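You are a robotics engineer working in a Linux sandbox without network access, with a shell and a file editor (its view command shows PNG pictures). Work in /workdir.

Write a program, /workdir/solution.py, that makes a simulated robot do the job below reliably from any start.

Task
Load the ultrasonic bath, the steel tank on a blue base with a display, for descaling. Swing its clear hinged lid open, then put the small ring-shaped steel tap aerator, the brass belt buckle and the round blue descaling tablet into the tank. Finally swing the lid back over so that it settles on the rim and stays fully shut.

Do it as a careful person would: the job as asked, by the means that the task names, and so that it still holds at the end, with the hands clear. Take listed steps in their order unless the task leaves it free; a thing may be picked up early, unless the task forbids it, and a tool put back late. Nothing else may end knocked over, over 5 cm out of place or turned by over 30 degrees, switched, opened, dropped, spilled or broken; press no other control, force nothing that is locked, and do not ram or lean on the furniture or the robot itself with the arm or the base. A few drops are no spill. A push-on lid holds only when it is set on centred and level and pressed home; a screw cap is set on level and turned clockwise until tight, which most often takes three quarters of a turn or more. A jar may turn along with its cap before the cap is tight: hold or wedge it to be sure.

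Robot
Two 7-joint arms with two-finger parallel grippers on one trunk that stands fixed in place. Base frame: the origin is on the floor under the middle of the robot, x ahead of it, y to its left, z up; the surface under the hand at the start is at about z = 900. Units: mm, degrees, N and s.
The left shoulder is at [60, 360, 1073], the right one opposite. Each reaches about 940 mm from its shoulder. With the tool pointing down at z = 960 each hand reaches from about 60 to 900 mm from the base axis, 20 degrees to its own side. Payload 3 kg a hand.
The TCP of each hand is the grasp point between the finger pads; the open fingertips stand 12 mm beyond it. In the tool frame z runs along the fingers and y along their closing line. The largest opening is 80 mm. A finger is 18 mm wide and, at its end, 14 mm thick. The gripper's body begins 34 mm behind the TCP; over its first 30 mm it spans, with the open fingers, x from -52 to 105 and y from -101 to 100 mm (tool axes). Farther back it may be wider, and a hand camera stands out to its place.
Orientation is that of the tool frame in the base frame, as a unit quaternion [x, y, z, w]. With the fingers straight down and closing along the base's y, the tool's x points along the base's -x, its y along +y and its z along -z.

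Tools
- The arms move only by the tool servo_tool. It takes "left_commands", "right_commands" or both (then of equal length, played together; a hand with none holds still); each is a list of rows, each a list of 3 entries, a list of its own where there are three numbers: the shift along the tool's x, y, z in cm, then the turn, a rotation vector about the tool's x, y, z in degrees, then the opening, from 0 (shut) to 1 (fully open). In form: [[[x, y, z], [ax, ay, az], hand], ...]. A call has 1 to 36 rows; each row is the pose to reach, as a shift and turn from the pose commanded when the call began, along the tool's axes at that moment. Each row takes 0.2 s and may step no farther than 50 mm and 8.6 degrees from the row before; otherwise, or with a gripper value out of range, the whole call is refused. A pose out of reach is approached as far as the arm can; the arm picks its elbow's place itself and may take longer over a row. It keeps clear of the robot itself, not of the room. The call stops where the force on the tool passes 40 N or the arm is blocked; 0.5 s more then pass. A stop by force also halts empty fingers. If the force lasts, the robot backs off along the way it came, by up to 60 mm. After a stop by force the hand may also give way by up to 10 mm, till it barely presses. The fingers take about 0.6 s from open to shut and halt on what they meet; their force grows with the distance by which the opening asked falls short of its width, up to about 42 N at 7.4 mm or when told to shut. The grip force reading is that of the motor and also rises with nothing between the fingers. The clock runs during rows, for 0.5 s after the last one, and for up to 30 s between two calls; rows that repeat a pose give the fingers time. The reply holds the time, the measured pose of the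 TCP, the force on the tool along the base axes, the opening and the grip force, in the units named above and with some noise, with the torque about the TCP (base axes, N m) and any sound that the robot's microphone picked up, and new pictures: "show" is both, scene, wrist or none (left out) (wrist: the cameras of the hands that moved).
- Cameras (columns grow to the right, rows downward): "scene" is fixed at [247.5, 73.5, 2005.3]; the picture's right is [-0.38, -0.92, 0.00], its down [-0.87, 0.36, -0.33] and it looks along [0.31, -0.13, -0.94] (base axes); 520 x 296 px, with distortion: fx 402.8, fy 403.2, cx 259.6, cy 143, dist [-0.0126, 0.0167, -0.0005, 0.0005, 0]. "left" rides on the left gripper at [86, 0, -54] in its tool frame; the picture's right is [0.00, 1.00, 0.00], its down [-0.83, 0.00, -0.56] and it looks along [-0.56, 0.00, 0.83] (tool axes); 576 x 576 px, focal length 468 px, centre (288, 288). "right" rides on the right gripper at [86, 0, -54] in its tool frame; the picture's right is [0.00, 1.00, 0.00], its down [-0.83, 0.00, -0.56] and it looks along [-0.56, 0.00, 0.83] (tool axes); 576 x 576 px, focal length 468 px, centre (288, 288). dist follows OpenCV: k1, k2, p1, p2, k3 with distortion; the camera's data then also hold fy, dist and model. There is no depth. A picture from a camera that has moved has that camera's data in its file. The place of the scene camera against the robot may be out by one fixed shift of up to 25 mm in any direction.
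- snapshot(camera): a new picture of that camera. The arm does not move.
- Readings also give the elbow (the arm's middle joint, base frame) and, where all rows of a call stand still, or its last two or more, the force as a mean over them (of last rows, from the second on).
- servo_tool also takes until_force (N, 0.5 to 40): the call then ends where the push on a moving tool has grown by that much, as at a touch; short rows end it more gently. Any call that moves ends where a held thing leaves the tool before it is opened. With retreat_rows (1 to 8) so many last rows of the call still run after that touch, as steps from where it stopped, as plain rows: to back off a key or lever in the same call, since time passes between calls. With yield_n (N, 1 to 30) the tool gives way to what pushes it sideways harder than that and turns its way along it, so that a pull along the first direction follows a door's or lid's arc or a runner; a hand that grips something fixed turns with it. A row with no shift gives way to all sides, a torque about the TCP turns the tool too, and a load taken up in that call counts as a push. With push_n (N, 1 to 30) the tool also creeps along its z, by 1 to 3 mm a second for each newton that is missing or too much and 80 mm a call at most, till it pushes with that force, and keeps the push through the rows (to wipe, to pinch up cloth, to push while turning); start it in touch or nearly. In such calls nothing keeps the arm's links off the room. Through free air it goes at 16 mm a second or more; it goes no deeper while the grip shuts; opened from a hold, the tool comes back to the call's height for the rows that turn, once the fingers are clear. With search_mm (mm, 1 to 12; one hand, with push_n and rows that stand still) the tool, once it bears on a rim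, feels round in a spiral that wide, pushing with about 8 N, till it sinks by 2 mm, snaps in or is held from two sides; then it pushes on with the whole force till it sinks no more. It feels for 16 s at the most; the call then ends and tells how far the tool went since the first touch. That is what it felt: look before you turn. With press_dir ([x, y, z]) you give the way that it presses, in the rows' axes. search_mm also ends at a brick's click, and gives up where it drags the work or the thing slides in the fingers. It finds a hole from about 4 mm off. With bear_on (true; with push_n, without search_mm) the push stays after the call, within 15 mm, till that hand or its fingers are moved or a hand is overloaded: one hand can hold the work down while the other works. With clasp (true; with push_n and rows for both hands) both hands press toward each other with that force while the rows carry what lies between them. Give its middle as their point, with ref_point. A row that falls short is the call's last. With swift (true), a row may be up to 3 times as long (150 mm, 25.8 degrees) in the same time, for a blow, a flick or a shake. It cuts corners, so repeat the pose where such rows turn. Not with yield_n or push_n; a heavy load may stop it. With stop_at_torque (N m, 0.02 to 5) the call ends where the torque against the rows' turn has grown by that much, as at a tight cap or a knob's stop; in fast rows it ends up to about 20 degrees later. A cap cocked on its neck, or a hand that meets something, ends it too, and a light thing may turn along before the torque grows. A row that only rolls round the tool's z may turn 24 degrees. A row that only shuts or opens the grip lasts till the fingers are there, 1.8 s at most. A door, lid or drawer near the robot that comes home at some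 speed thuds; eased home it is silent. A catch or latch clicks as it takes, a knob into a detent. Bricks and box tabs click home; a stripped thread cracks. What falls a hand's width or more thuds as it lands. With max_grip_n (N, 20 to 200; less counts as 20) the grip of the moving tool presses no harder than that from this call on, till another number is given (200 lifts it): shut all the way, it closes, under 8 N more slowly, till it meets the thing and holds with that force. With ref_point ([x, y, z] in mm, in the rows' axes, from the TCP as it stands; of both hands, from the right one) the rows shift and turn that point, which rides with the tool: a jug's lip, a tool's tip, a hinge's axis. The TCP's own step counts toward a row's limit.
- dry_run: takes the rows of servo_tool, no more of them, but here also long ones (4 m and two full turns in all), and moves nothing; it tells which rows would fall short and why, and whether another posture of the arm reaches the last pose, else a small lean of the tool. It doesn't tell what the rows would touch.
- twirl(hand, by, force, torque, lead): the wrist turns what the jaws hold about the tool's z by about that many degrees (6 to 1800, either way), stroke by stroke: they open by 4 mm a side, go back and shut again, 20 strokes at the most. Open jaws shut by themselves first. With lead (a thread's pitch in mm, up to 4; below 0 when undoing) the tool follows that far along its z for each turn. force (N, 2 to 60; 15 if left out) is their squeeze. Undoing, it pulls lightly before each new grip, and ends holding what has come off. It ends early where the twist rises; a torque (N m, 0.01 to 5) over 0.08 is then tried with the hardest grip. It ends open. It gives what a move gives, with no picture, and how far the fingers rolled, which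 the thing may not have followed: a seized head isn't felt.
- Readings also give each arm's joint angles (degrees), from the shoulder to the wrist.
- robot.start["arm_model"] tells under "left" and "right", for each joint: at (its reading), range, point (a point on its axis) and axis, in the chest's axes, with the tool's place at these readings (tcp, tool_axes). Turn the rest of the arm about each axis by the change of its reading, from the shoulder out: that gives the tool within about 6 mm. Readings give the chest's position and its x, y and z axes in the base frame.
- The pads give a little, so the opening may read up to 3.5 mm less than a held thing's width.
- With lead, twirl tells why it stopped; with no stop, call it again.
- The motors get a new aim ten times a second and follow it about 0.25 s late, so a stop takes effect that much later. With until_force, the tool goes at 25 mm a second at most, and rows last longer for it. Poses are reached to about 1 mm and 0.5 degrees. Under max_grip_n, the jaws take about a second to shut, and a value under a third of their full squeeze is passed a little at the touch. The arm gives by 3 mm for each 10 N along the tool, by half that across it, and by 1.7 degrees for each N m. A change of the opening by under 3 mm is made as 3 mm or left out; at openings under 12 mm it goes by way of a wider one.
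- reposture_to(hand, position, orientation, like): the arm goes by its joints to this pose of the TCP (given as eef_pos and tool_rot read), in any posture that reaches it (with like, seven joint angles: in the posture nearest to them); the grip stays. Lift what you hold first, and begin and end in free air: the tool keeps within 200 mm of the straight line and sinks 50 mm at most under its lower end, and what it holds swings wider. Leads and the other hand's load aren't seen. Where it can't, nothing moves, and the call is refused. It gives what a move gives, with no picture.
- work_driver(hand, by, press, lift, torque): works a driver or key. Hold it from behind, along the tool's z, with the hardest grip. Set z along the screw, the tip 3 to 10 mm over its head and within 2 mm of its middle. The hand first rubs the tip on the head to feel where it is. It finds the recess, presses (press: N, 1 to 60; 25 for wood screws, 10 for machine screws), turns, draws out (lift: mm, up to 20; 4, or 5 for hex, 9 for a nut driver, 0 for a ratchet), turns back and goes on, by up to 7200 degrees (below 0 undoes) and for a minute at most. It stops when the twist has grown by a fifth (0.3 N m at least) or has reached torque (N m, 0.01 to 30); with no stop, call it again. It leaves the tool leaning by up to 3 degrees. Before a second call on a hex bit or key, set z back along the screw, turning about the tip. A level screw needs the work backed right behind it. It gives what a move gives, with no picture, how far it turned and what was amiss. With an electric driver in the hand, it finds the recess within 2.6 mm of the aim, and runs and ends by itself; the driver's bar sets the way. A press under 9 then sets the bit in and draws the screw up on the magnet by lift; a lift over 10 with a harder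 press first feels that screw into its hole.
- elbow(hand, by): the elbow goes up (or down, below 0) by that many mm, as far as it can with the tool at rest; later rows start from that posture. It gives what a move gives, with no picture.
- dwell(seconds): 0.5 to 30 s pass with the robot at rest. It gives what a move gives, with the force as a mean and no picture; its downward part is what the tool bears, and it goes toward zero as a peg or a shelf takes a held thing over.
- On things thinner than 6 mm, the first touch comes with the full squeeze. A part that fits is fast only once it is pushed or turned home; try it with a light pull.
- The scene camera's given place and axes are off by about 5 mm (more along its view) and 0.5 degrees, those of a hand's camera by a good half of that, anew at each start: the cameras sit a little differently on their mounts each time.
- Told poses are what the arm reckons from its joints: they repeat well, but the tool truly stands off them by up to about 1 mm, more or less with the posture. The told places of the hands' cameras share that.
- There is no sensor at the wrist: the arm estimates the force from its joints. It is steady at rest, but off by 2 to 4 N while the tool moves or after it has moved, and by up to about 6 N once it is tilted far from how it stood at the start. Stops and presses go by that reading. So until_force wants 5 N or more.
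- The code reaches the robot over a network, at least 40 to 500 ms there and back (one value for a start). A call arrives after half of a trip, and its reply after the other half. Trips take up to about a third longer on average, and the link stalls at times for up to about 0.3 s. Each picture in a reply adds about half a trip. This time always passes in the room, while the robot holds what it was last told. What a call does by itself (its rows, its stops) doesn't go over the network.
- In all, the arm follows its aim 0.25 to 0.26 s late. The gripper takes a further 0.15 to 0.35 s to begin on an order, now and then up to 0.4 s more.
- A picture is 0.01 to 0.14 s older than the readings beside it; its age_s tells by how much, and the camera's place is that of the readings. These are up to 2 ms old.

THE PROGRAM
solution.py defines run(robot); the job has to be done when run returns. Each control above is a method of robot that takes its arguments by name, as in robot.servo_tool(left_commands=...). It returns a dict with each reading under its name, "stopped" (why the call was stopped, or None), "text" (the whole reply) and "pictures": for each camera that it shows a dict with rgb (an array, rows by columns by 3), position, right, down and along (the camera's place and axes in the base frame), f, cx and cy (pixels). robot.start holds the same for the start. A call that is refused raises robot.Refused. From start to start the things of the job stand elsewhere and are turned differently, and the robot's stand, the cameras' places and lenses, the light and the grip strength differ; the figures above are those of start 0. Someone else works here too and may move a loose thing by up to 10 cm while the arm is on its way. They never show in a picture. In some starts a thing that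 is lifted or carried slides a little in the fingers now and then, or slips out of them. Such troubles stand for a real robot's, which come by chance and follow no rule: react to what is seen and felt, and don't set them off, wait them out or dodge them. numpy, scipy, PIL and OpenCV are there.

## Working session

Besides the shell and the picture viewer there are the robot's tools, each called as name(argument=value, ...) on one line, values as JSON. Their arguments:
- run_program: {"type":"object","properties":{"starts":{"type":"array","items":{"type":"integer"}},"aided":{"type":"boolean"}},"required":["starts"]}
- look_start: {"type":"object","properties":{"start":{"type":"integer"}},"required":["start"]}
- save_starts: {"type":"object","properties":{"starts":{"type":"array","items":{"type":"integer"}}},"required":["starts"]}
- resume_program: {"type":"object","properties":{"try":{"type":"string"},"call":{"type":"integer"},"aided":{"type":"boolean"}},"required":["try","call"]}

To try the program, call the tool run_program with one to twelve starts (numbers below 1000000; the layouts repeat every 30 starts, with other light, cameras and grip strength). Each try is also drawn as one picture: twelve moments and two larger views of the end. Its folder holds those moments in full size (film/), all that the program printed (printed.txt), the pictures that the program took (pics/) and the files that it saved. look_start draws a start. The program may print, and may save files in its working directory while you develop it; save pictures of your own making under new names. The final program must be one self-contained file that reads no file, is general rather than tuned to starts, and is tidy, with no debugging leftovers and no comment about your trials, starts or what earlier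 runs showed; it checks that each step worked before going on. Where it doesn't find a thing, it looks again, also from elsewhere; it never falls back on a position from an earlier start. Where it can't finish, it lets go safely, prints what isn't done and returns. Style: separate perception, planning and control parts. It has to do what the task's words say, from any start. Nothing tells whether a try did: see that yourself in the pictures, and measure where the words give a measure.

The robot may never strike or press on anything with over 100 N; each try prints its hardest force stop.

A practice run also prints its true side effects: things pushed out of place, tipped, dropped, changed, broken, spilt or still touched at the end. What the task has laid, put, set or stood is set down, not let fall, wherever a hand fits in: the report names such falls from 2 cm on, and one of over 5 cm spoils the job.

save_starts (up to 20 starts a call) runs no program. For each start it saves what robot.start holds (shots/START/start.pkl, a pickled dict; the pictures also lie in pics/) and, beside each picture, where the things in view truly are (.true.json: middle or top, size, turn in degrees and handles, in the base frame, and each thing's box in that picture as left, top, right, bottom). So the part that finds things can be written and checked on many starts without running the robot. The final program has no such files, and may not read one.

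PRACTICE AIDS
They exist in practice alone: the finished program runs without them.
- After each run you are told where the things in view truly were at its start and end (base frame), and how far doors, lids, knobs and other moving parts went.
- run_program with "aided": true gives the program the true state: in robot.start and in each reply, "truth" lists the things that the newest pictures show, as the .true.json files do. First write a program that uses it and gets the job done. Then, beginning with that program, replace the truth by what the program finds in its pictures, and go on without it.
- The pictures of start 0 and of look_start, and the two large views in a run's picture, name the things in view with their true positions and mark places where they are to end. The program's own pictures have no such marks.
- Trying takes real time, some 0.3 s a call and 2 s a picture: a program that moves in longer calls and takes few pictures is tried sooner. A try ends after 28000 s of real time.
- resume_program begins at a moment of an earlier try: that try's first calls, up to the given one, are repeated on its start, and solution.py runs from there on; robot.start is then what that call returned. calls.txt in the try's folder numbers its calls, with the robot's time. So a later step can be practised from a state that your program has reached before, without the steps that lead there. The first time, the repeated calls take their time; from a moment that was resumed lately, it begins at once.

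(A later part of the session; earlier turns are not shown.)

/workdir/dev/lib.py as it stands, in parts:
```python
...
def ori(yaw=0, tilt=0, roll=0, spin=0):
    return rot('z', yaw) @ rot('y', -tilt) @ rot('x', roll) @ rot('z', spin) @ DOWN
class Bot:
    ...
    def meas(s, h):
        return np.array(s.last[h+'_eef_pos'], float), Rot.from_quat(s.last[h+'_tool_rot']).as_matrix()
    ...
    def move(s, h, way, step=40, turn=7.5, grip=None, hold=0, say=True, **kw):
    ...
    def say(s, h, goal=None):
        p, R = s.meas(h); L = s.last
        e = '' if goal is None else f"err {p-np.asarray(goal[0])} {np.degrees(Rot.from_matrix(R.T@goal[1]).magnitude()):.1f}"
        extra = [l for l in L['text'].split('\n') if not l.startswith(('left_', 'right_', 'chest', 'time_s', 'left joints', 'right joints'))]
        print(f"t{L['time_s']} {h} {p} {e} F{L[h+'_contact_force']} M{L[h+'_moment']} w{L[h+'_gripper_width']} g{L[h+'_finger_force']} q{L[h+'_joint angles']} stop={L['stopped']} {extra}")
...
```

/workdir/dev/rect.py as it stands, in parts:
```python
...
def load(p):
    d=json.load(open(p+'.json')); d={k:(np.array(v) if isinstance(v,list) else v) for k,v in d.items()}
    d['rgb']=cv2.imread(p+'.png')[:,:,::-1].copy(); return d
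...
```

View /workdir/view/m.jpg

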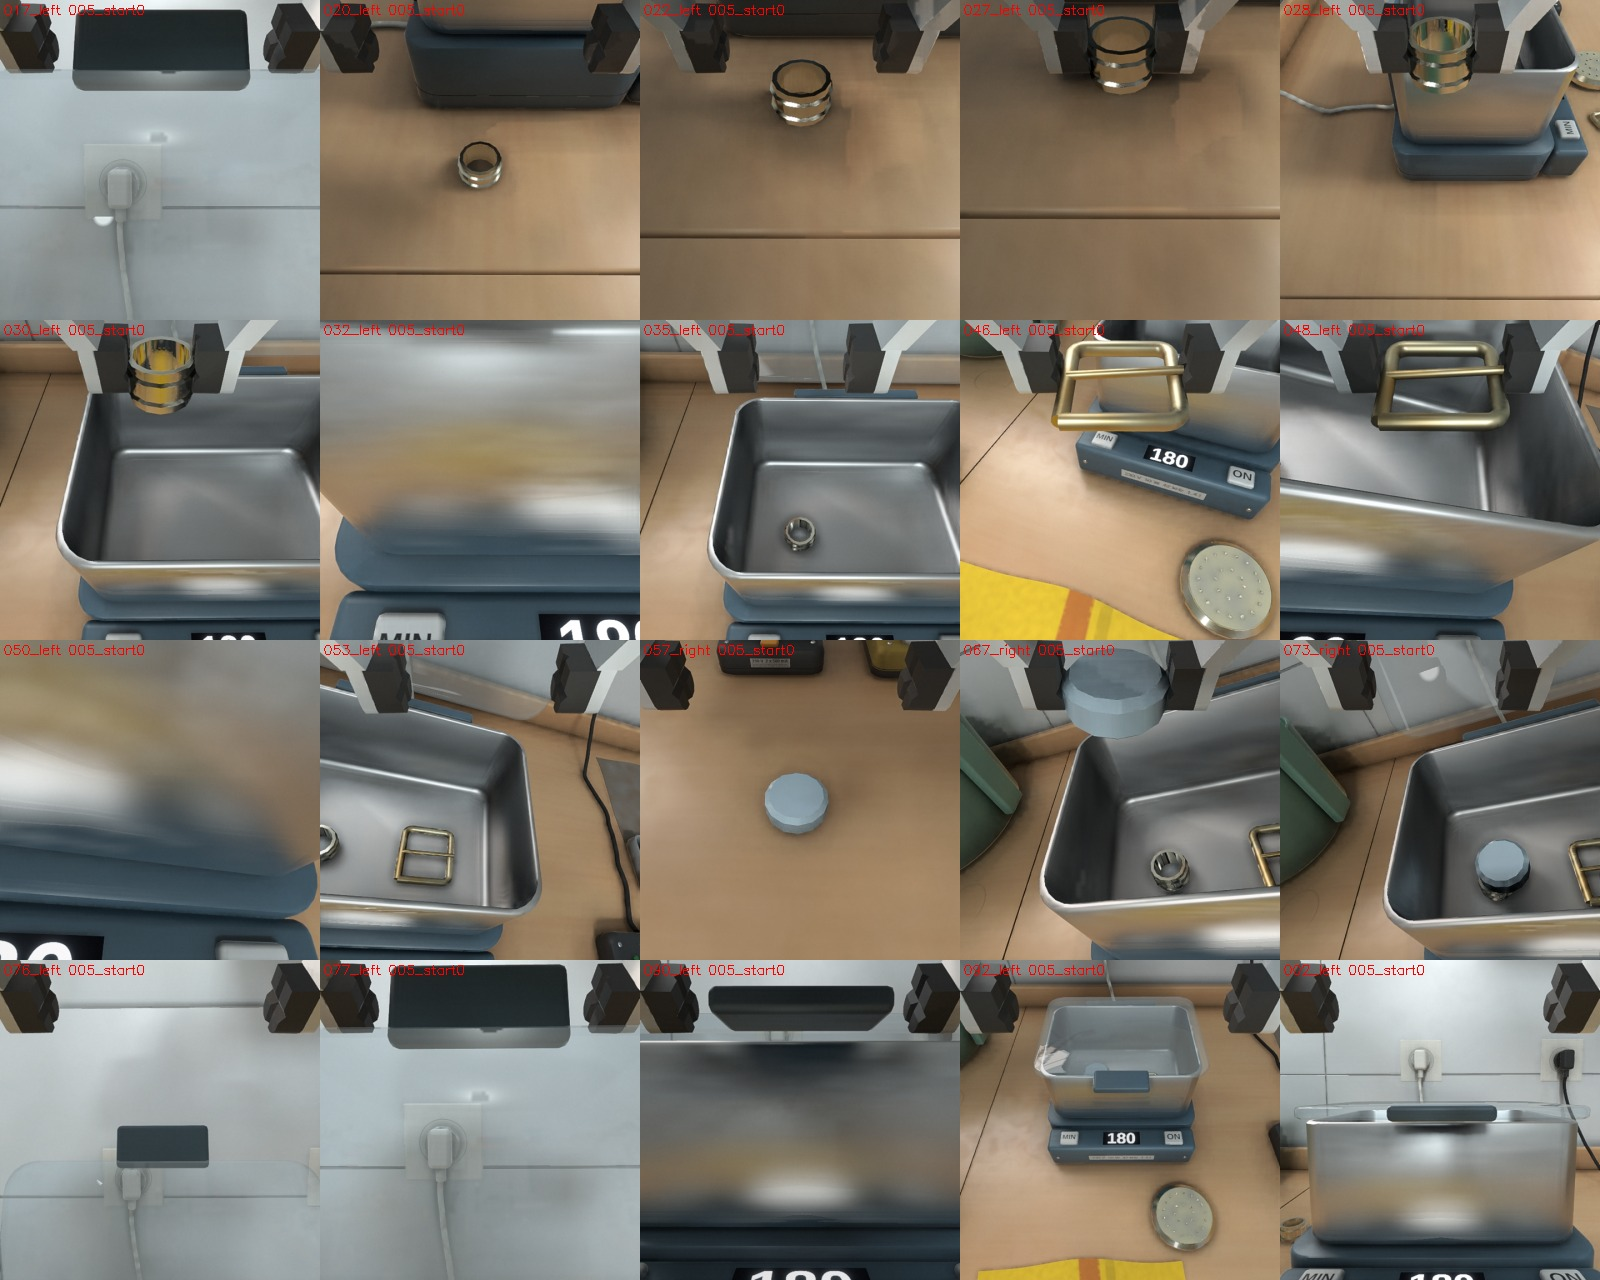

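View /workdir/view/m2.jpg

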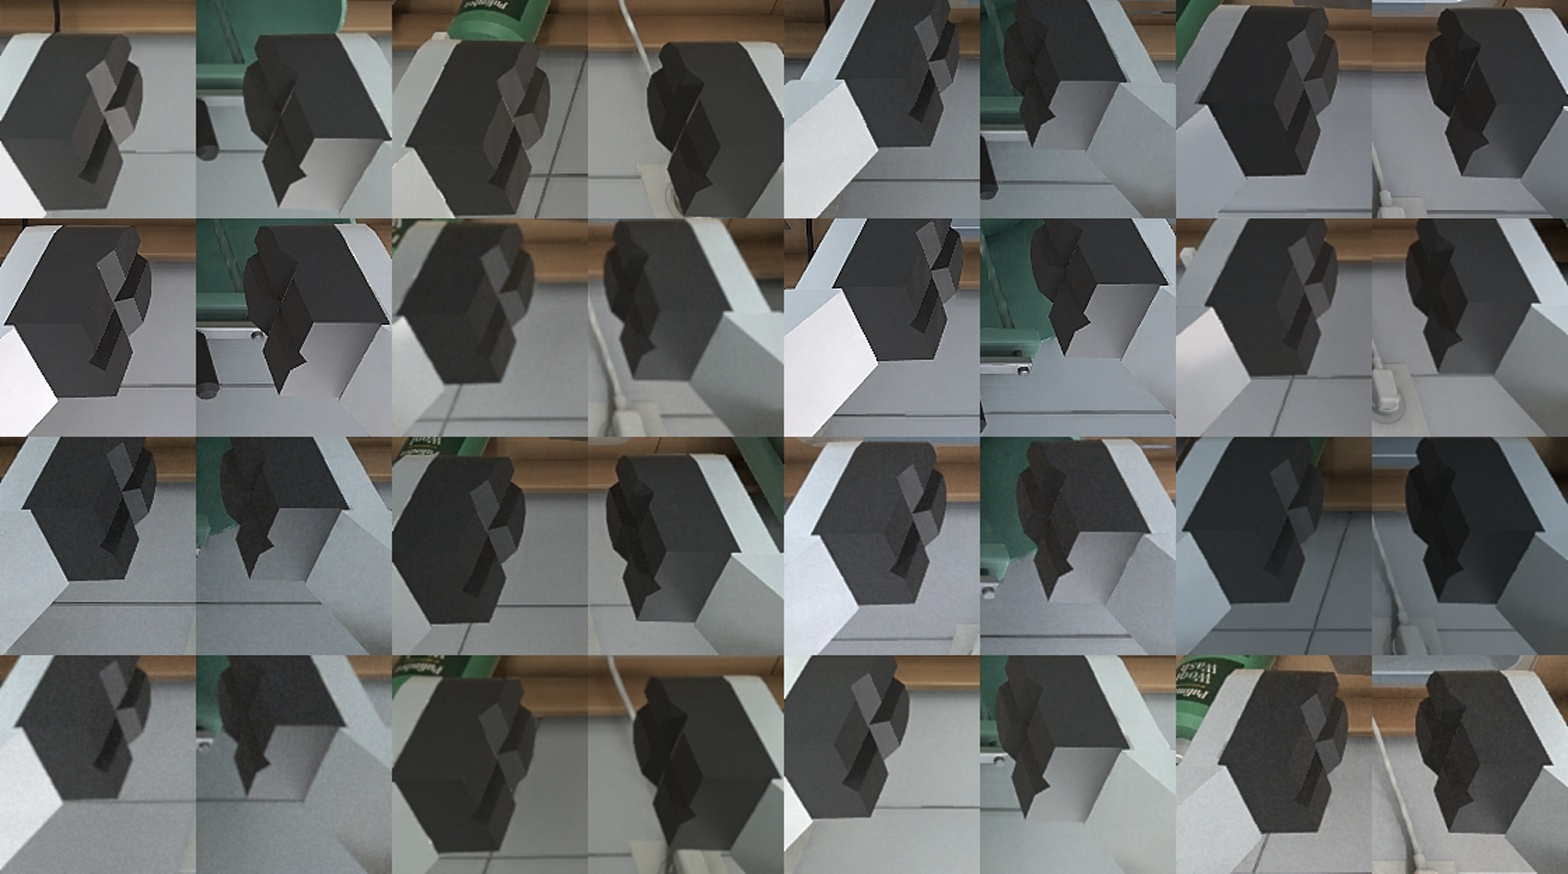

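```bash
cd /workdir; python3 - <<'E'
import pickle, numpy as np, cv2
st=pickle.load(open('shots/1/start.pkl','rb'))
im=st['pictures']['right']['rgb'][:,:,::-1]
im=(255*(im/255.)**0.6).astype(np.uint8)
def crop(x0,x1,y0,y1,k=5):
    c=cv2.resize(im[y0:y1,x0:x1],None,fx=k,fy=k,interpolation=cv2.INTER_CUBIC)
    for x in range((x0+9)//10*10,x1,10):
        cv2.line(c,((x-x0)*k,0),((x-x0)*k,8),(0,0,255),1); 
        if x%20==0: cv2.putText(c,str(x),((x-x0)*k-10,20),0,.4,(0,0,255),1)
        for y in range((y0+9)//10*10,y1,10): cv2.circle(c,((x-x0)*k,(y-y0)*k),1,(0,255,255),-1)
    for y in range((y0+9)//10*10,y1,10): cv2.putText(c,str(y),(0,(y-y0)*k+4),0,.4,(0,0,255),1)
    return c
cv2.imwrite('view/m.jpg',np.hstack([crop(0,140,410,576),crop(436,576,410,576)]))
# rough pad positions in every start, to choose a reference
E
```

```text
(no output)
```

View /workdir/view/m.jpg

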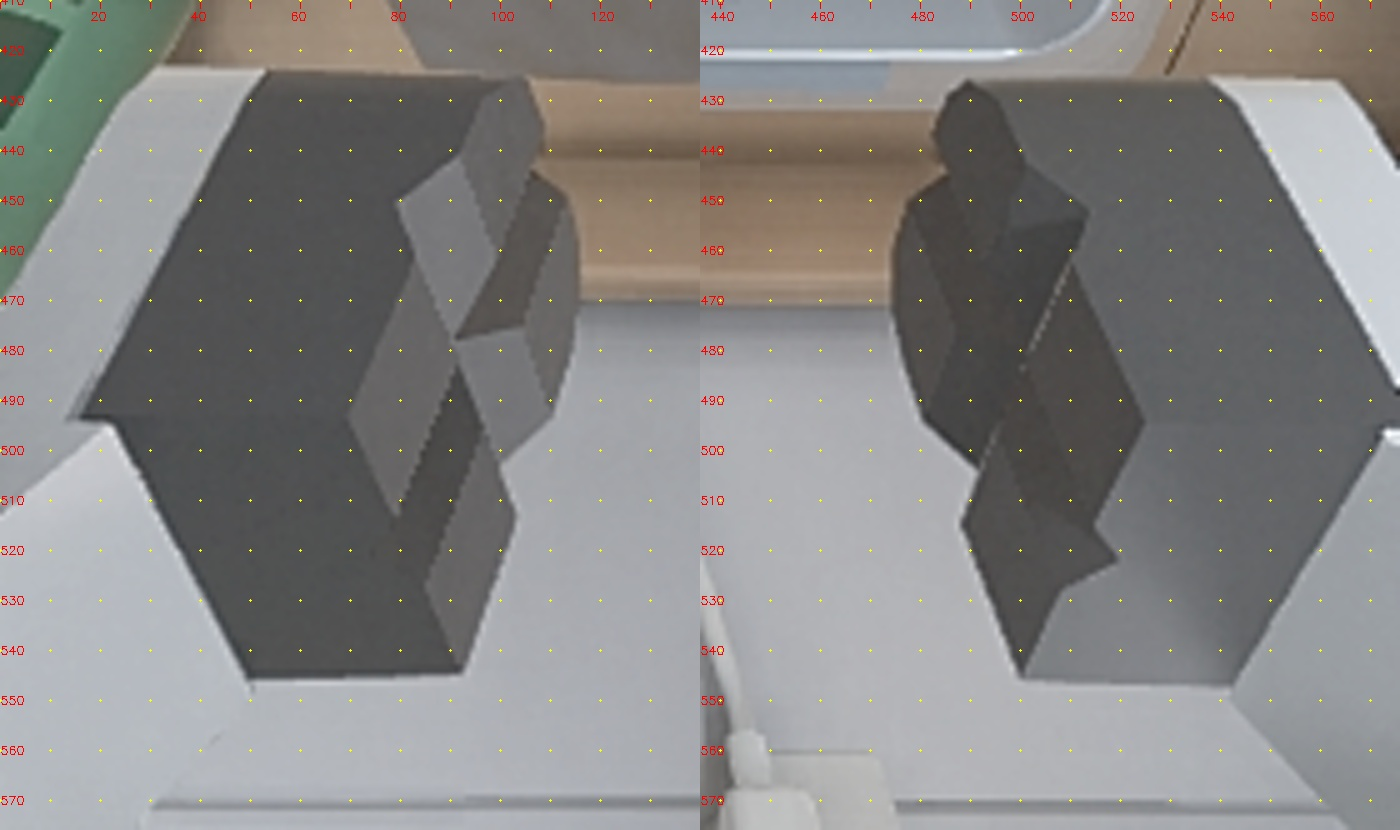

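```bash
cd /workdir; cat > dev/cal0.py <<'E'
import numpy as np
np.set_printoptions(precision=1,suppress=True,linewidth=200)
L=np.array([(15.5,493.5),(50,430),(53,424),(105,425.5),(109,435),(106,444),(113,450),(116,462),(115,477),(111,493),(100,502.5),(103,513),(92.5,544.5),(50,546),(22.5,494)])
R=np.array([(579,496),(543,431),(538,425.5),(489,426),(482.5,436),(485,444),(477,451),(474,462),(475.5,477),(480,493),(491,504),(488,515),(500,545.5),(542.5,547.5),(572.5,496)])
Y=np.array([49.5,49.5,49.5,40.3,40.3,40.3,40,40,40,40,40,40.3,40.3,48.6,48.6])
half=(R[:,0]-L[:,0])/2; v=(R[:,1]+L[:,1])/2
Z=468.1*Y/half; D=(v-288)*Z/468.1
P=np.array([86,0,-54.])+Z[:,None]*np.array([-.562,0,.827])+D[:,None]*np.array([-.827,0,-.562])+Y[:,None]*np.array([0,1,0])
print(np.c_[P,Z,(R[:,0]+L[:,0])/2])
E
python3 dev/cal0.py
```

```text
[[  9.7  49.5  -6.4  82.2 297.2]
 [  9.5  49.5   7.7  94.  296.5]
 [  9.2  49.5   9.3  95.6 295.5]
 [  6.9  40.3  11.   98.3 297. ]
 [  2.9  40.3  11.7 101.  295.8]
 [  2.6  40.3   9.7  99.5 295.5]
 [ -1.4  40.   11.  102.9 295. ]
 [ -4.9  40.   10.7 104.6 295. ]
 [ -7.1  40.    8.3 103.9 295.2]
 [ -7.8  40.    5.  101.5 295.5]
 [ -4.2  40.    0.5  95.8 295.5]
 [ -8.2  40.3   0.5  98.  295.5]
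 [ -8.1  40.3  -6.   92.6 296.2]
 [ -8.2  48.6  -6.3  92.4 296.2]
 [  9.3  48.6  -6.1  82.7 297.5]]
```

```bash
cd /workdir; mkdir -p src; cat > src/a_head.py <<'E'
"""Load the ultrasonic bath: open its lid, put three things in, and shut the lid again.

Parts: geometry (the known shapes), perception (pictures to places), planning (places to
hand poses), control (poses to motions) and the job that strings them together.
Units are mm, degrees and N, in the robot's base frame unless stated otherwise.
"""
import itertools
import math
from dataclasses import dataclass, field

import cv2
import numpy as np
from scipy import ndimage
from scipy.spatial.transform import Rotation


# ======================================================================================
# Geometry
# ======================================================================================

COUNTER_Z = 900.0
HANDS = ('left', 'right')
UP = np.array([0.0, 0.0, 1.0])
TOOL_DOWN = np.diag([-1.0, 1.0, -1.0])

# The hand, in its tool frame.
FULL_OPENING = 80.0
TIP_BEYOND_TCP = 12.0
CAMERA_PLACE = np.array([86.0, 0.0, -54.0])
CAMERA_AXES = np.array([[0.0, 1.0, 0.0], [-0.827, 0.0, -0.562], [-0.562, 0.0, 0.827]])
PAD_OUTLINE = np.array([
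    (9.1, 49.5, -6.4), (8.9, 49.5, 7.7), (8.6, 49.5, 9.3), (6.3, 40.3, 11.0),
    (2.3, 40.3, 11.7), (2.0, 40.3, 9.7), (-2.0, 40.0, 11.0), (-5.5, 40.0, 10.7),
    (-7.7, 40.0, 8.3), (-8.4, 40.0, 5.0), (-4.8, 40.0, 0.5), (-8.8, 40.3, 0.5),
    (-8.7, 40.3, -6.0), (-8.8, 48.6, -6.3), (8.7, 48.6, -6.1)])

# The bath, in its own frame: origin on the counter under the tank's middle, x to the hinge.
TANK_FLOOR, TANK_RIM = 54.0, 136.0
TANK_INSIDE, TANK_OUTSIDE, TANK_CORNER = (91.0, 65.0), (96.0, 70.0), 21.0
PANEL_X, PANEL_Z = -97.0, 46.0
HINGE = np.array([76.0, 0.0, 146.0])
LID_OPEN = 105.0
TAB_WIDTH = 60.0
TAB_GRIP = np.array([-165.0, 0.0, -4.0])
TAB_CORNERS = np.array(list(itertools.product((-169.5, -142.5), (-30.0, 30.0), (-7.5, -0.5))))


def turn(axis, degrees):
    return Rotation.from_euler(axis, degrees, degrees=True).as_matrix()


def tool_axes(yaw=0.0, tilt=0.0, roll=0.0):
    """A tool pointing down, its fingers rolled to the left, tilted ahead, then yawed."""
    return turn('z', yaw) @ turn('y', -tilt) @ turn('x', roll) @ TOOL_DOWN


def grid(*axes):
    return np.stack(np.meshgrid(*axes, indexing='ij'), -1).reshape(-1, len(axes))


def wrap(degrees, period=360.0):
    return (degrees + period / 2) % period - period / 2


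@dataclass
class Bath:
    x: float
    y: float
    yaw: float

    @property
    def origin(self):
        return np.array([self.x, self.y, COUNTER_Z])

    def to_base(self, points):
        return np.asarray(points, float) @ turn('z', self.yaw).T + self.origin

    def to_own(self, points):
        return (np.asarray(points, float) - self.origin) @ turn('z', self.yaw)

    def on_lid(self, points, angle):
        """Points given from the hinge with the lid shut, in the base frame at this lid angle."""
        return self.to_base(HINGE + np.asarray(points) @ turn('y', angle).T)

E
cat > src/b_perc1.py <<'E'

# ======================================================================================
# Perception
# ======================================================================================

class View:
    """A hand camera's picture with the camera's place, corrected by its measured mount."""

    def __init__(self, picture, tcp, mount):
        self.rgb = np.ascontiguousarray(picture['rgb'], np.uint8)
        self.focal = float(picture['f'])
        self.centre = np.array([picture['cx'], picture['cy']]) - 0.5
        told = np.array([picture['right'], picture['down'], picture['along']], float)
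        tool = told.T @ CAMERA_AXES
        self.origin = np.asarray(tcp) + tool @ CAMERA_PLACE + mount[:3] @ told
        self.axes = turn('z', mount[3]) @ told
        self.log = np.log(self.rgb.astype(np.float32) + 8.0)
        self.gray = np.log(self.rgb.astype(np.float32).mean(-1) + 8.0)
        self.clear = np.zeros(self.gray.shape, np.float32)
        self.clear[2:-2, 2:-2] = 1.0
        self.clear[400:, :150] = self.clear[400:, -150:] = 0.0

    def project(self, points):
        local = (np.asarray(points, float) - self.origin) @ self.axes.T
        return self.centre + self.focal * local[..., :2] / np.maximum(local[..., 2:], 1.0)

    def read(self, image, points):
        return sample(image, self.project(points))

    def sees(self, points):
        return self.read(self.clear, points) > 0.99

    def onto_plane(self, pixel, z):
        ray = np.append((pixel - self.centre) / self.focal, 1.0) @ self.axes
        return self.origin + ray * (z - self.origin[2]) / ray[2]


class Plan:
    """A level grid of points at one height, for looking at a picture as if from above."""

    def __init__(self, low, high, z, step):
        self.low, self.step = np.array(low, float), step
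        xs, ys = (np.arange(low[k], high[k], step) for k in range(2))
        self.points = grid(xs, ys, [z]).reshape(len(xs), len(ys), 3)

    def place(self, row, column):
        return self.low + self.step * np.array([row, column])


def sample(image, pixels):
    """The image's values at these pixels, of any array shape; zero outside the picture."""
    flat = np.clip(pixels.reshape(-1, 2), -9, 9999).astype(np.float32)
    padded = np.pad(flat, ((0, -len(flat) % 1024), (0, 0))).reshape(-1, 1024, 2)
    values = cv2.remap(image, padded, None, cv2.INTER_LINEAR)
    return values.reshape(-1, *image.shape[2:])[:len(flat)].reshape(pixels.shape[:-1] + image.shape[2:])


def gradient(image, sigma):
    smooth = cv2.GaussianBlur(image, (0, 0), sigma)
    return np.stack([cv2.Sobel(smooth, cv2.CV_32F, 1, 0), cv2.Sobel(smooth, cv2.CV_32F, 0, 1)], -1) / 8


def outline_points(corners, spacing):
    """Points along a closed polygon, and the direction of the polygon at each."""
    points, directions = [], []
    for a, b in zip(corners, np.roll(corners, -1, 0)):
        count = max(1, round(np.linalg.norm(b - a) / spacing))
        points += [a + (b - a) * (k + 0.5) / count for k in range(count)]
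        directions += [(b - a) / np.linalg.norm(b - a)] * count
    return np.array(points), np.array(directions)


def climb(score, start, steps, rounds=4):
    """Maximise score (of an array of parameter rows) on ever finer grids round start."""
    best, steps = np.array(start, float), np.array(steps, float)
    offsets = grid(*[(-1, 0, 1)] * len(best))
    for _ in range(rounds):
        for _ in range(6):
            trials = best + offsets * steps
            values = score(trials)
            best = trials[np.argmax(values)]
            if not offsets[np.argmax(values)].any():
                break
        steps = steps / 2
    return best, float(values.max())


def measure_mount(picture):
    """The camera's offset on the hand (shift along its axes, roll), from the open pads' outline.

    Returns the offset and how well the outline fits, from 0 to 1."""
    gray = np.log(picture['rgb'].astype(np.float32).mean(-1) + 8.0)
    centre = np.array([picture['cx'], picture['cy']]) - 0.5
    points, normals = [], []
    for side in (1, -1):
        on_pad, along = outline_points((PAD_OUTLINE * [1, side, 1] - CAMERA_PLACE) @ CAMERA_AXES.T, 1.0)
        way = along[:, :2] * on_pad[:, 2:] - on_pad[:, :2] * along[:, 2:]
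        points.append(on_pad)
        normals.append(side * way[:, ::-1] * [-1, 1] / np.linalg.norm(way, axis=1, keepdims=True))
    points, normals = np.vstack(points), np.vstack(normals)

    def scorer(sigma):
        slope = gradient(gray, sigma)

        def score(mounts):
            local = points - mounts[:, None, :3]
            flat = (local[..., 0] + 1j * local[..., 1]) / local[..., 2] * np.exp(1j * np.radians(mounts[:, 3:]))
            pixels = centre + picture['f'] * np.stack([flat.real, flat.imag], -1)
            return np.tanh((sample(slope, pixels) * normals).sum(-1) * sigma / 0.2).mean(-1)
        return score

    shifts = np.arange(-9.0, 9.1, 1.0)
    trials = grid(shifts, shifts, np.arange(-8.0, 8.1, 2.0), [0.0])
    rough, _ = climb(scorer(3.0), trials[np.argmax(scorer(3.0)(trials))], (0.5, 0.5, 1.0, 0.4), 2)
    return climb(scorer(1.2), rough, (0.2, 0.2, 0.4, 0.2), 3)


def panel_pattern(x, y):
    """The brightness of the bath's control panel from above: two keys and a lit display."""
    x, y = np.abs(x - PANEL_X), np.abs(y)
    value = np.zeros(x.shape, np.float32)
    value[(x < 10) & (y < 25)] = -0.7
    value[(x < 8) & (y < 19)] = 0.7
    value[(x < 10) & (np.abs(y - 70) < 12)] = 1.0
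    return value, ((x < 15) & (y < 96)).astype(np.float32)


def find_bath(view, near=None):
    """The bath's place from its control panel, with a score up to 1; None where it isn't seen."""
    if near is None:
        plan, yaws = Plan((300, -600), (1050, 600), COUNTER_Z + PANEL_Z, 3.0), np.arange(-40, 41, 5.0)
    else:
        middle = near.to_base((PANEL_X, 0, 0))[:2]
        plan, yaws = Plan(middle - 220, middle + 220, COUNTER_Z + PANEL_Z, 3.0), near.yaw + np.arange(-20, 21, 5.0)
    top = view.read(cv2.GaussianBlur(view.gray, (0, 0), 1.0), plan.points)
    blue = view.read(view.log[..., 2] - view.log[..., 0], plan.points)
    seen = view.sees(plan.points)
    best, guess = -1.0, None
    for yaw in yaws:
        half = np.abs(turn('z', yaw)[:2, :2]) @ (15, 96) // plan.step + 1
        offsets = grid(*[np.arange(-h, h + 1) * plan.step for h in half], [0.0]) @ turn('z', yaw)
        value, mask = (a.reshape((2 * half + 1).astype(int)) for a in panel_pattern(offsets[:, 0] + PANEL_X, offsets[:, 1]))
        value, mask = (value - value[mask > 0].mean()) * mask, mask / mask.sum()
        spread = cv2.filter2D(top * top, -1, mask) - cv2.filter2D(top, -1, mask) ** 2
        match = cv2.filter2D(top, -1, value * mask) / np.sqrt((np.maximum(spread, 0) + 0.02) * (value ** 2 * mask).sum())
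        match[(cv2.filter2D(seen.astype(np.float32), -1, mask) < 0.97) | (cv2.filter2D(blue, -1, mask) < 0)] = -1
        if match.max() > best:
            best, guess = match.max(), (*plan.place(*np.unravel_index(match.argmax(), match.shape)), yaw)
    if best < 0.45:
        return None, float(best)
    return fit_panel(view, guess), float(best)


def fit_panel(view, guess):
    """Refine the panel's middle and yaw by the outlines of its keys and of its display."""
    slope = gradient(view.gray, 1.0)
    points, normals = [], []
    for middle, half, sign in ((70, 11.5, 1), (-70, 11.5, 1), (0, 25, -1)):
        box = np.array([(-1, -1, 0), (1, -1, 0), (1, 1, 0), (-1, 1, 0)]) * (9.7, half, 0)
        edge, along = outline_points(box, 1.5)
        inward = np.cross(UP, along)
        height = 44.0 if sign < 0 else 44.0 + 4.0 * (inward[:, 0] < 0.5)
        points.append(edge + (0, middle, 0) + np.outer(height + 0 * edge[:, 0], UP))
        normals.append(sign * inward)
    points, normals = np.vstack(points), np.vstack(normals)

    def score(poses):
        turns = turn('z', poses[:, 2:]).transpose(0, 2, 1)
        placed = points @ turns + np.column_stack([poses[:, :2], np.full(len(poses), COUNTER_Z)])[:, None]
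        pixels = view.project(placed)
        across = view.project(placed + normals @ turns) - pixels
        across /= np.linalg.norm(across, axis=-1, keepdims=True)
        return np.tanh((sample(slope, pixels) * across).sum(-1) / 0.3).mean(-1)

    trials = guess + grid(np.arange(-4, 4.1, 1.0), np.arange(-3, 3.1, 1.0), np.arange(-4, 4.1, 1.0))
    (x, y, yaw), _ = climb(score, trials[np.argmax(score(trials))], (0.5, 0.5, 0.5))
    middle = np.array([x, y, 0]) - turn('z', yaw) @ (PANEL_X, 0, 0)
    return Bath(float(middle[0]), float(middle[1]), float(yaw))

E
cat > dev/t1.py <<'E'
import pickle, json, time, sys
exec(open('src/a_head.py').read()+open('src/b_perc1.py').read())
np.set_printoptions(precision=1,suppress=True,linewidth=200)
E=[]
for s in range(20):
    st=pickle.load(open(f'shots/{s}/start.pkl','rb'))
    piv=[t for t in json.load(open(f'shots/{s}/pics/000_scene.true.json'))['things'] if t['name']=='ultrasonic bath lid'][0]['pivot']
    for h in HANDS:
        pic=st['pictures'][h]; t=time.time()
        m,q=measure_mount(pic); t1=time.time()-t
        out=f'{s} {h} {m} q={q:.2f} {t1:.2f}s'; row=[]
        for mm in (np.zeros(4),m):
            v=View(pic,st[h+'_eef_pos'],mm); t=time.time(); b,sc=find_bath(v)
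            if b is None: out+=f' none {sc:.2f}'; break
            e=np.array([b.x-piv[0]+76,b.y-piv[1],b.yaw]); out+=f' | {e} {sc:.2f}'; row+=list(e)
        if len(row)==6: E.append(row)
        print(out, f'{time.time()-t:.2f}s')
E=np.array(E); print(E.mean(0),E.std(0))
E
python3 dev/t1.py
```

```text
0 left [ 0.5 -2.6  3.1  0. ] q=0.73 0.15s | [ 0.7 -2.7 -0.1] 0.73 | [-1.9 -1.1 -0.1] 0.74 0.69s
0 right [-1.8 -3.8  2.4  0.2] q=0.76 0.12s none 0.38 0.66s
1 left [-0.5 -0.5 -9.3  0.3] q=0.67 0.11s | [ 1.   1.7 -0.1] 0.71 | [ 1.  -0.7  0.3] 0.73 0.74s
1 right [-1.8  0.5  0.4  0.2] q=0.83 0.08s | [ 1.3 -1.5 -0.4] 0.70 | [ 1.4 -3.2 -0.3] 0.72 0.74s
2 left [-0.1  0.8  1.5 -0.1] q=0.69 0.10s | [-0.2  2.1  0.6] 0.69 | [0.5 2.2 0.4] 0.72 0.73s
2 right [ 3.3  0.1 -3.7 -0.3] q=0.80 0.08s | [-5.  -3.7  0.5] 0.70 | [-4.2  0.8  0.2] 0.69 0.74s
3 left [-2.6  3.5 -3.8 -0.2] q=0.76 0.09s | [-3.5  3.2  0.2] 0.66 | [-0.2 -1.4  0. ] 0.67 0.72s
3 right [ 0.1  1.1 -3.8 -0.2] q=0.79 0.08s | [-4.2 -2.9  0.1] 0.67 | [-2.3 -1.5 -0.1] 0.68 0.73s
4 left [ 1.3  2.5 -4.8  0.1] q=0.75 0.10s | [-5.2 -0.6  0. ] 0.71 | [-2.5 -1.5  0.1] 0.75 0.71s
4 right [ 3.6 -1.7 -1.1 -0.2] q=0.80 0.08s | [ 2.9 -5.4  0. ] 0.70 | [ 1.3 -2.2 -0.2] 0.69 0.70s
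5 left [-0.2 -0.2 -3.4 -0.1] q=0.70 0.10s | [ 0.8 -0.8 -0.2] 0.73 | [-0.2 -2.2 -0.2] 0.75 0.69s
5 right [ 1.2  1.2 -0.8  0. ] q=0.76 0.07s | [-0.3 -2.4 -0.2] 0.66 | [ 1.2 -0.7 -0.2] 0.67 0.69s
6 left [ 1.9  2.6 -4.2  0.1] q=0.67 0.09s | [-1.3  0.2  0. ] 0.71 | [1.2 0.1 0.1] 0.70 0.72s
6 right [ 0.7 -1.1  2.5 -0.2] q=0.76 0.07s none 0.40 0.67s
7 left [4.3 1.9 0.1 0.3] q=0.62 0.11s | [-3.8 -2.6 -0.2] 0.73 | [-0.6  1.4  0.1] 0.71 0.70s
7 right [-1.7 -2.  -3.9  0.1] q=0.86 0.07s | [6.4 2.1 0.1] 0.67 | [3.7 1.4 0.2] 0.68 0.70s
8 left [-0.1 -2.   2.6 -0.4] q=0.81 0.09s none 0.42 0.67s
8 right [ 1.5 -0.5 -1.6  0.2] q=0.90 0.07s | [-1.3 -1.2  0.1] 0.66 | [-2.7  0.5  0.2] 0.74 0.67s
9 left [ 1.8  2.1 -2.5  0. ] q=0.70 0.12s | [-3.3  0.2 -0.1] 0.71 | [-1.6  0.8 -0.1] 0.70 0.69s
9 right [-4.2  0.2 -2.3 -0.2] q=0.81 0.08s | [-3.9  4.7  0.5] 0.71 | [-3.8  0.9  0.2] 0.73 0.65s
10 left [-1.2 -2.1 -5.2  0.1] q=0.71 0.09s | [ 3.8 -0.9  0. ] 0.77 | [ 1.  -3.4  0.1] 0.75 0.67s
10 right [-1.8  0.3 -4.2  0.2] q=0.89 0.07s none 0.41 0.62s
11 left [-0.6 -3.   4.7 -0.2] q=0.70 0.10s | [ 2.6 -2.4  0.1] 0.73 | [-0.3 -1.5 -0.1] 0.74 0.62s
11 right [ 1.4  0.9 -0.3 -0.1] q=0.78 0.07s | [-1.2 -2.1  0.2] 0.69 | [ 0.1 -0.3  0.2] 0.70 0.80s
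12 left [-1.8  0.1  0.8  0.2] q=0.66 0.12s | [ 1.2 -0.9 -0.2] 0.74 | [ 1.9 -2.5  0.1] 0.71 0.71s
12 right [-1.2  0.6 -8.3  0.2] q=0.83 0.08s none -1.00 0.65s
13 left [ 0.2 -2.6 -5.5  0.2] q=0.85 0.09s | [2.8 1.4 0. ] 0.73 | [-0.4  0.1  0.2] 0.70 0.67s
13 right [-1.9 -1.5 -1.2  0.1] q=0.84 0.07s none 0.40 0.62s
14 left [-2.3 -3.4 -3.1  0.1] q=0.76 0.10s | [ 4.1  2.4 -0.2] 0.73 | [ 0.2 -0.1 -0.1] 0.69 0.69s
14 right [ 0.2 -0.7  1.4 -0.3] q=0.77 0.08s | [0.6 7.  3.9] 0.67 | [0.8 6.7 3.7] 0.67 0.64s
15 left [-0.1 -4.2 -2.4  0.1] q=0.71 0.08s none 0.42 0.61s
15 right [ 0.8 -0.1  2.6 -0.1] q=0.81 0.07s | [ 3.4  2.2 -0.1] 0.67 | [ 3.4  2.4 -0.1] 0.67 0.65s
16 left [-0.9  1.5  4.4  0.1] q=0.69 0.10s | [-3.1 -2.4 -0.5] 0.71 | [-0.9 -2.2 -0.4] 0.73 0.63s
16 right [ 2.2  0.2 -0.3 -0.1] q=0.82 0.06s | [ 1.9 -2.2 -0.1] 0.70 | [ 2.2  0.2 -0.1] 0.68 0.61s
17 left [-1.6  0.9 -4.4 -0.3] q=0.70 0.09s | [-0.8  3.9  0.4] 0.71 | [-1.3  0.7  0.1] 0.73 0.61s
17 right [ 0.8 -1.9  4.5 -0.1] q=0.76 0.06s | [2.5 3.1 0.1] 0.70 | [0.6 2.5 0.1] 0.70 0.62s
18 left [ 2.  -2.6 -6.   0.2] q=0.69 0.08s | [5.4 1.9 0. ] 0.69 | [2.2 2.7 0.2] 0.70 0.58s
18 right [-3.1 -2.2 -2.7  0. ] q=0.88 0.06s | [2.  3.3 0. ] 0.46 | [-0.9  0.6  0. ] 0.47 0.57s
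19 left [ 4.  -1.9 -0.1  0.2] q=0.73 0.07s none 0.40 0.55s
19 right [ 1.   1.1 -0.8 -0.3] q=0.85 0.06s | [0.1 1.7 0.3] 0.67 | [2.6 2.8 0. ] 0.64 0.59s
[0.2 0.2 0.2 0.1 0.1 0.1] [3.  2.8 0.7 1.9 2.1 0.7]
```

```bash
cd /workdir; cat > dev/e4.py <<'E'
import pickle
def run(robot):
    b = Bot(robot); rec = []
    T = {t['name']: t for t in robot.start['truth']}
    rng = np.random.default_rng(int(abs(robot.start['left_eef_pos'][0]*10)))
    def keep(tag, r):
        for t in r.get('truth', []):
            if t['name'] in ('tap aerator', 'brass belt buckle', 'descaling tablet', 'ultrasonic bath lid'): T[t['name']] = t
        for h in ('left', 'right'):
            if h in r['pictures']: rec.append(dict(tag=tag, hand=h, pic=r['pictures'][h], tcp=r[h+'_eef_pos'], rot=r[h+'_tool_rot'], truth=dict(T), seen=[t['name'] for t in r.get('truth', [])]))
    def go(h, way, tag=None, **k):
        b.cmd[h] = b.meas(h)
        r = b.move(h, way, say=False, **(dict(show='wrist', hold=1) if tag else {}), **k)
        if r['stopped'] or 'out of reach' in r['text']: b.say(h, way[-1])
        if tag: keep(tag, r)
    keep('start', robot.start)
    go('right', [([430, -200, 1330], ori(0, -12))], 'survey')
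    go('left', [([430, 170, 1330], ori(0, -12))], 'survey')
    c = np.array(T['ultrasonic bath lid']['pivot'])*[1, 1, 0]-[76, 0, 0]
    park = {'left': ([400, 340, 1250], ori()), 'right': ([400, -340, 1250], ori())}
    go('right', [park['right']], 'park')
    go('left', [(c+[-150, 0, 1150], ori())], 'bath')
    for name in ('tap aerator', 'brass belt buckle', 'descaling tablet'):
        if name not in T: print('unseen', name); continue
        p = np.array(T[name]['centre']); h = 'left' if p[1] > 20 else 'right'
        o = 'right' if h == 'left' else 'left'
        if np.linalg.norm(b.meas(o)[0]-park[o][0]) > 20: go(o, [park[o]], 'park')
        go(h, [([p[0]-75, p[1], 1110], ori())], 'look '+name)
        p = np.array(T[name]['centre']); d = p-c
        near = d[0] > -190 and abs(d[1]) < 230
        yaw = (-90 if d[1] > 0 else 90) if (near and d[0] > -140) else rng.uniform(-25, 25) if near else rng.uniform(-70, 70)
        go(h, [([p[0], p[1], 1100], ori(yaw)), ([p[0], p[1], 985], ori(yaw))], 'hover '+name)
        go(h, [([p[0], p[1], 1110], ori(yaw)), ([min(p[0], 560), p[1], 1130], ori())])
    pickle.dump(rec, open('rec.pkl', 'wb'))
E
cat dev/lib.py dev/e4.py > solution.py
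```

```text
(no output)
```

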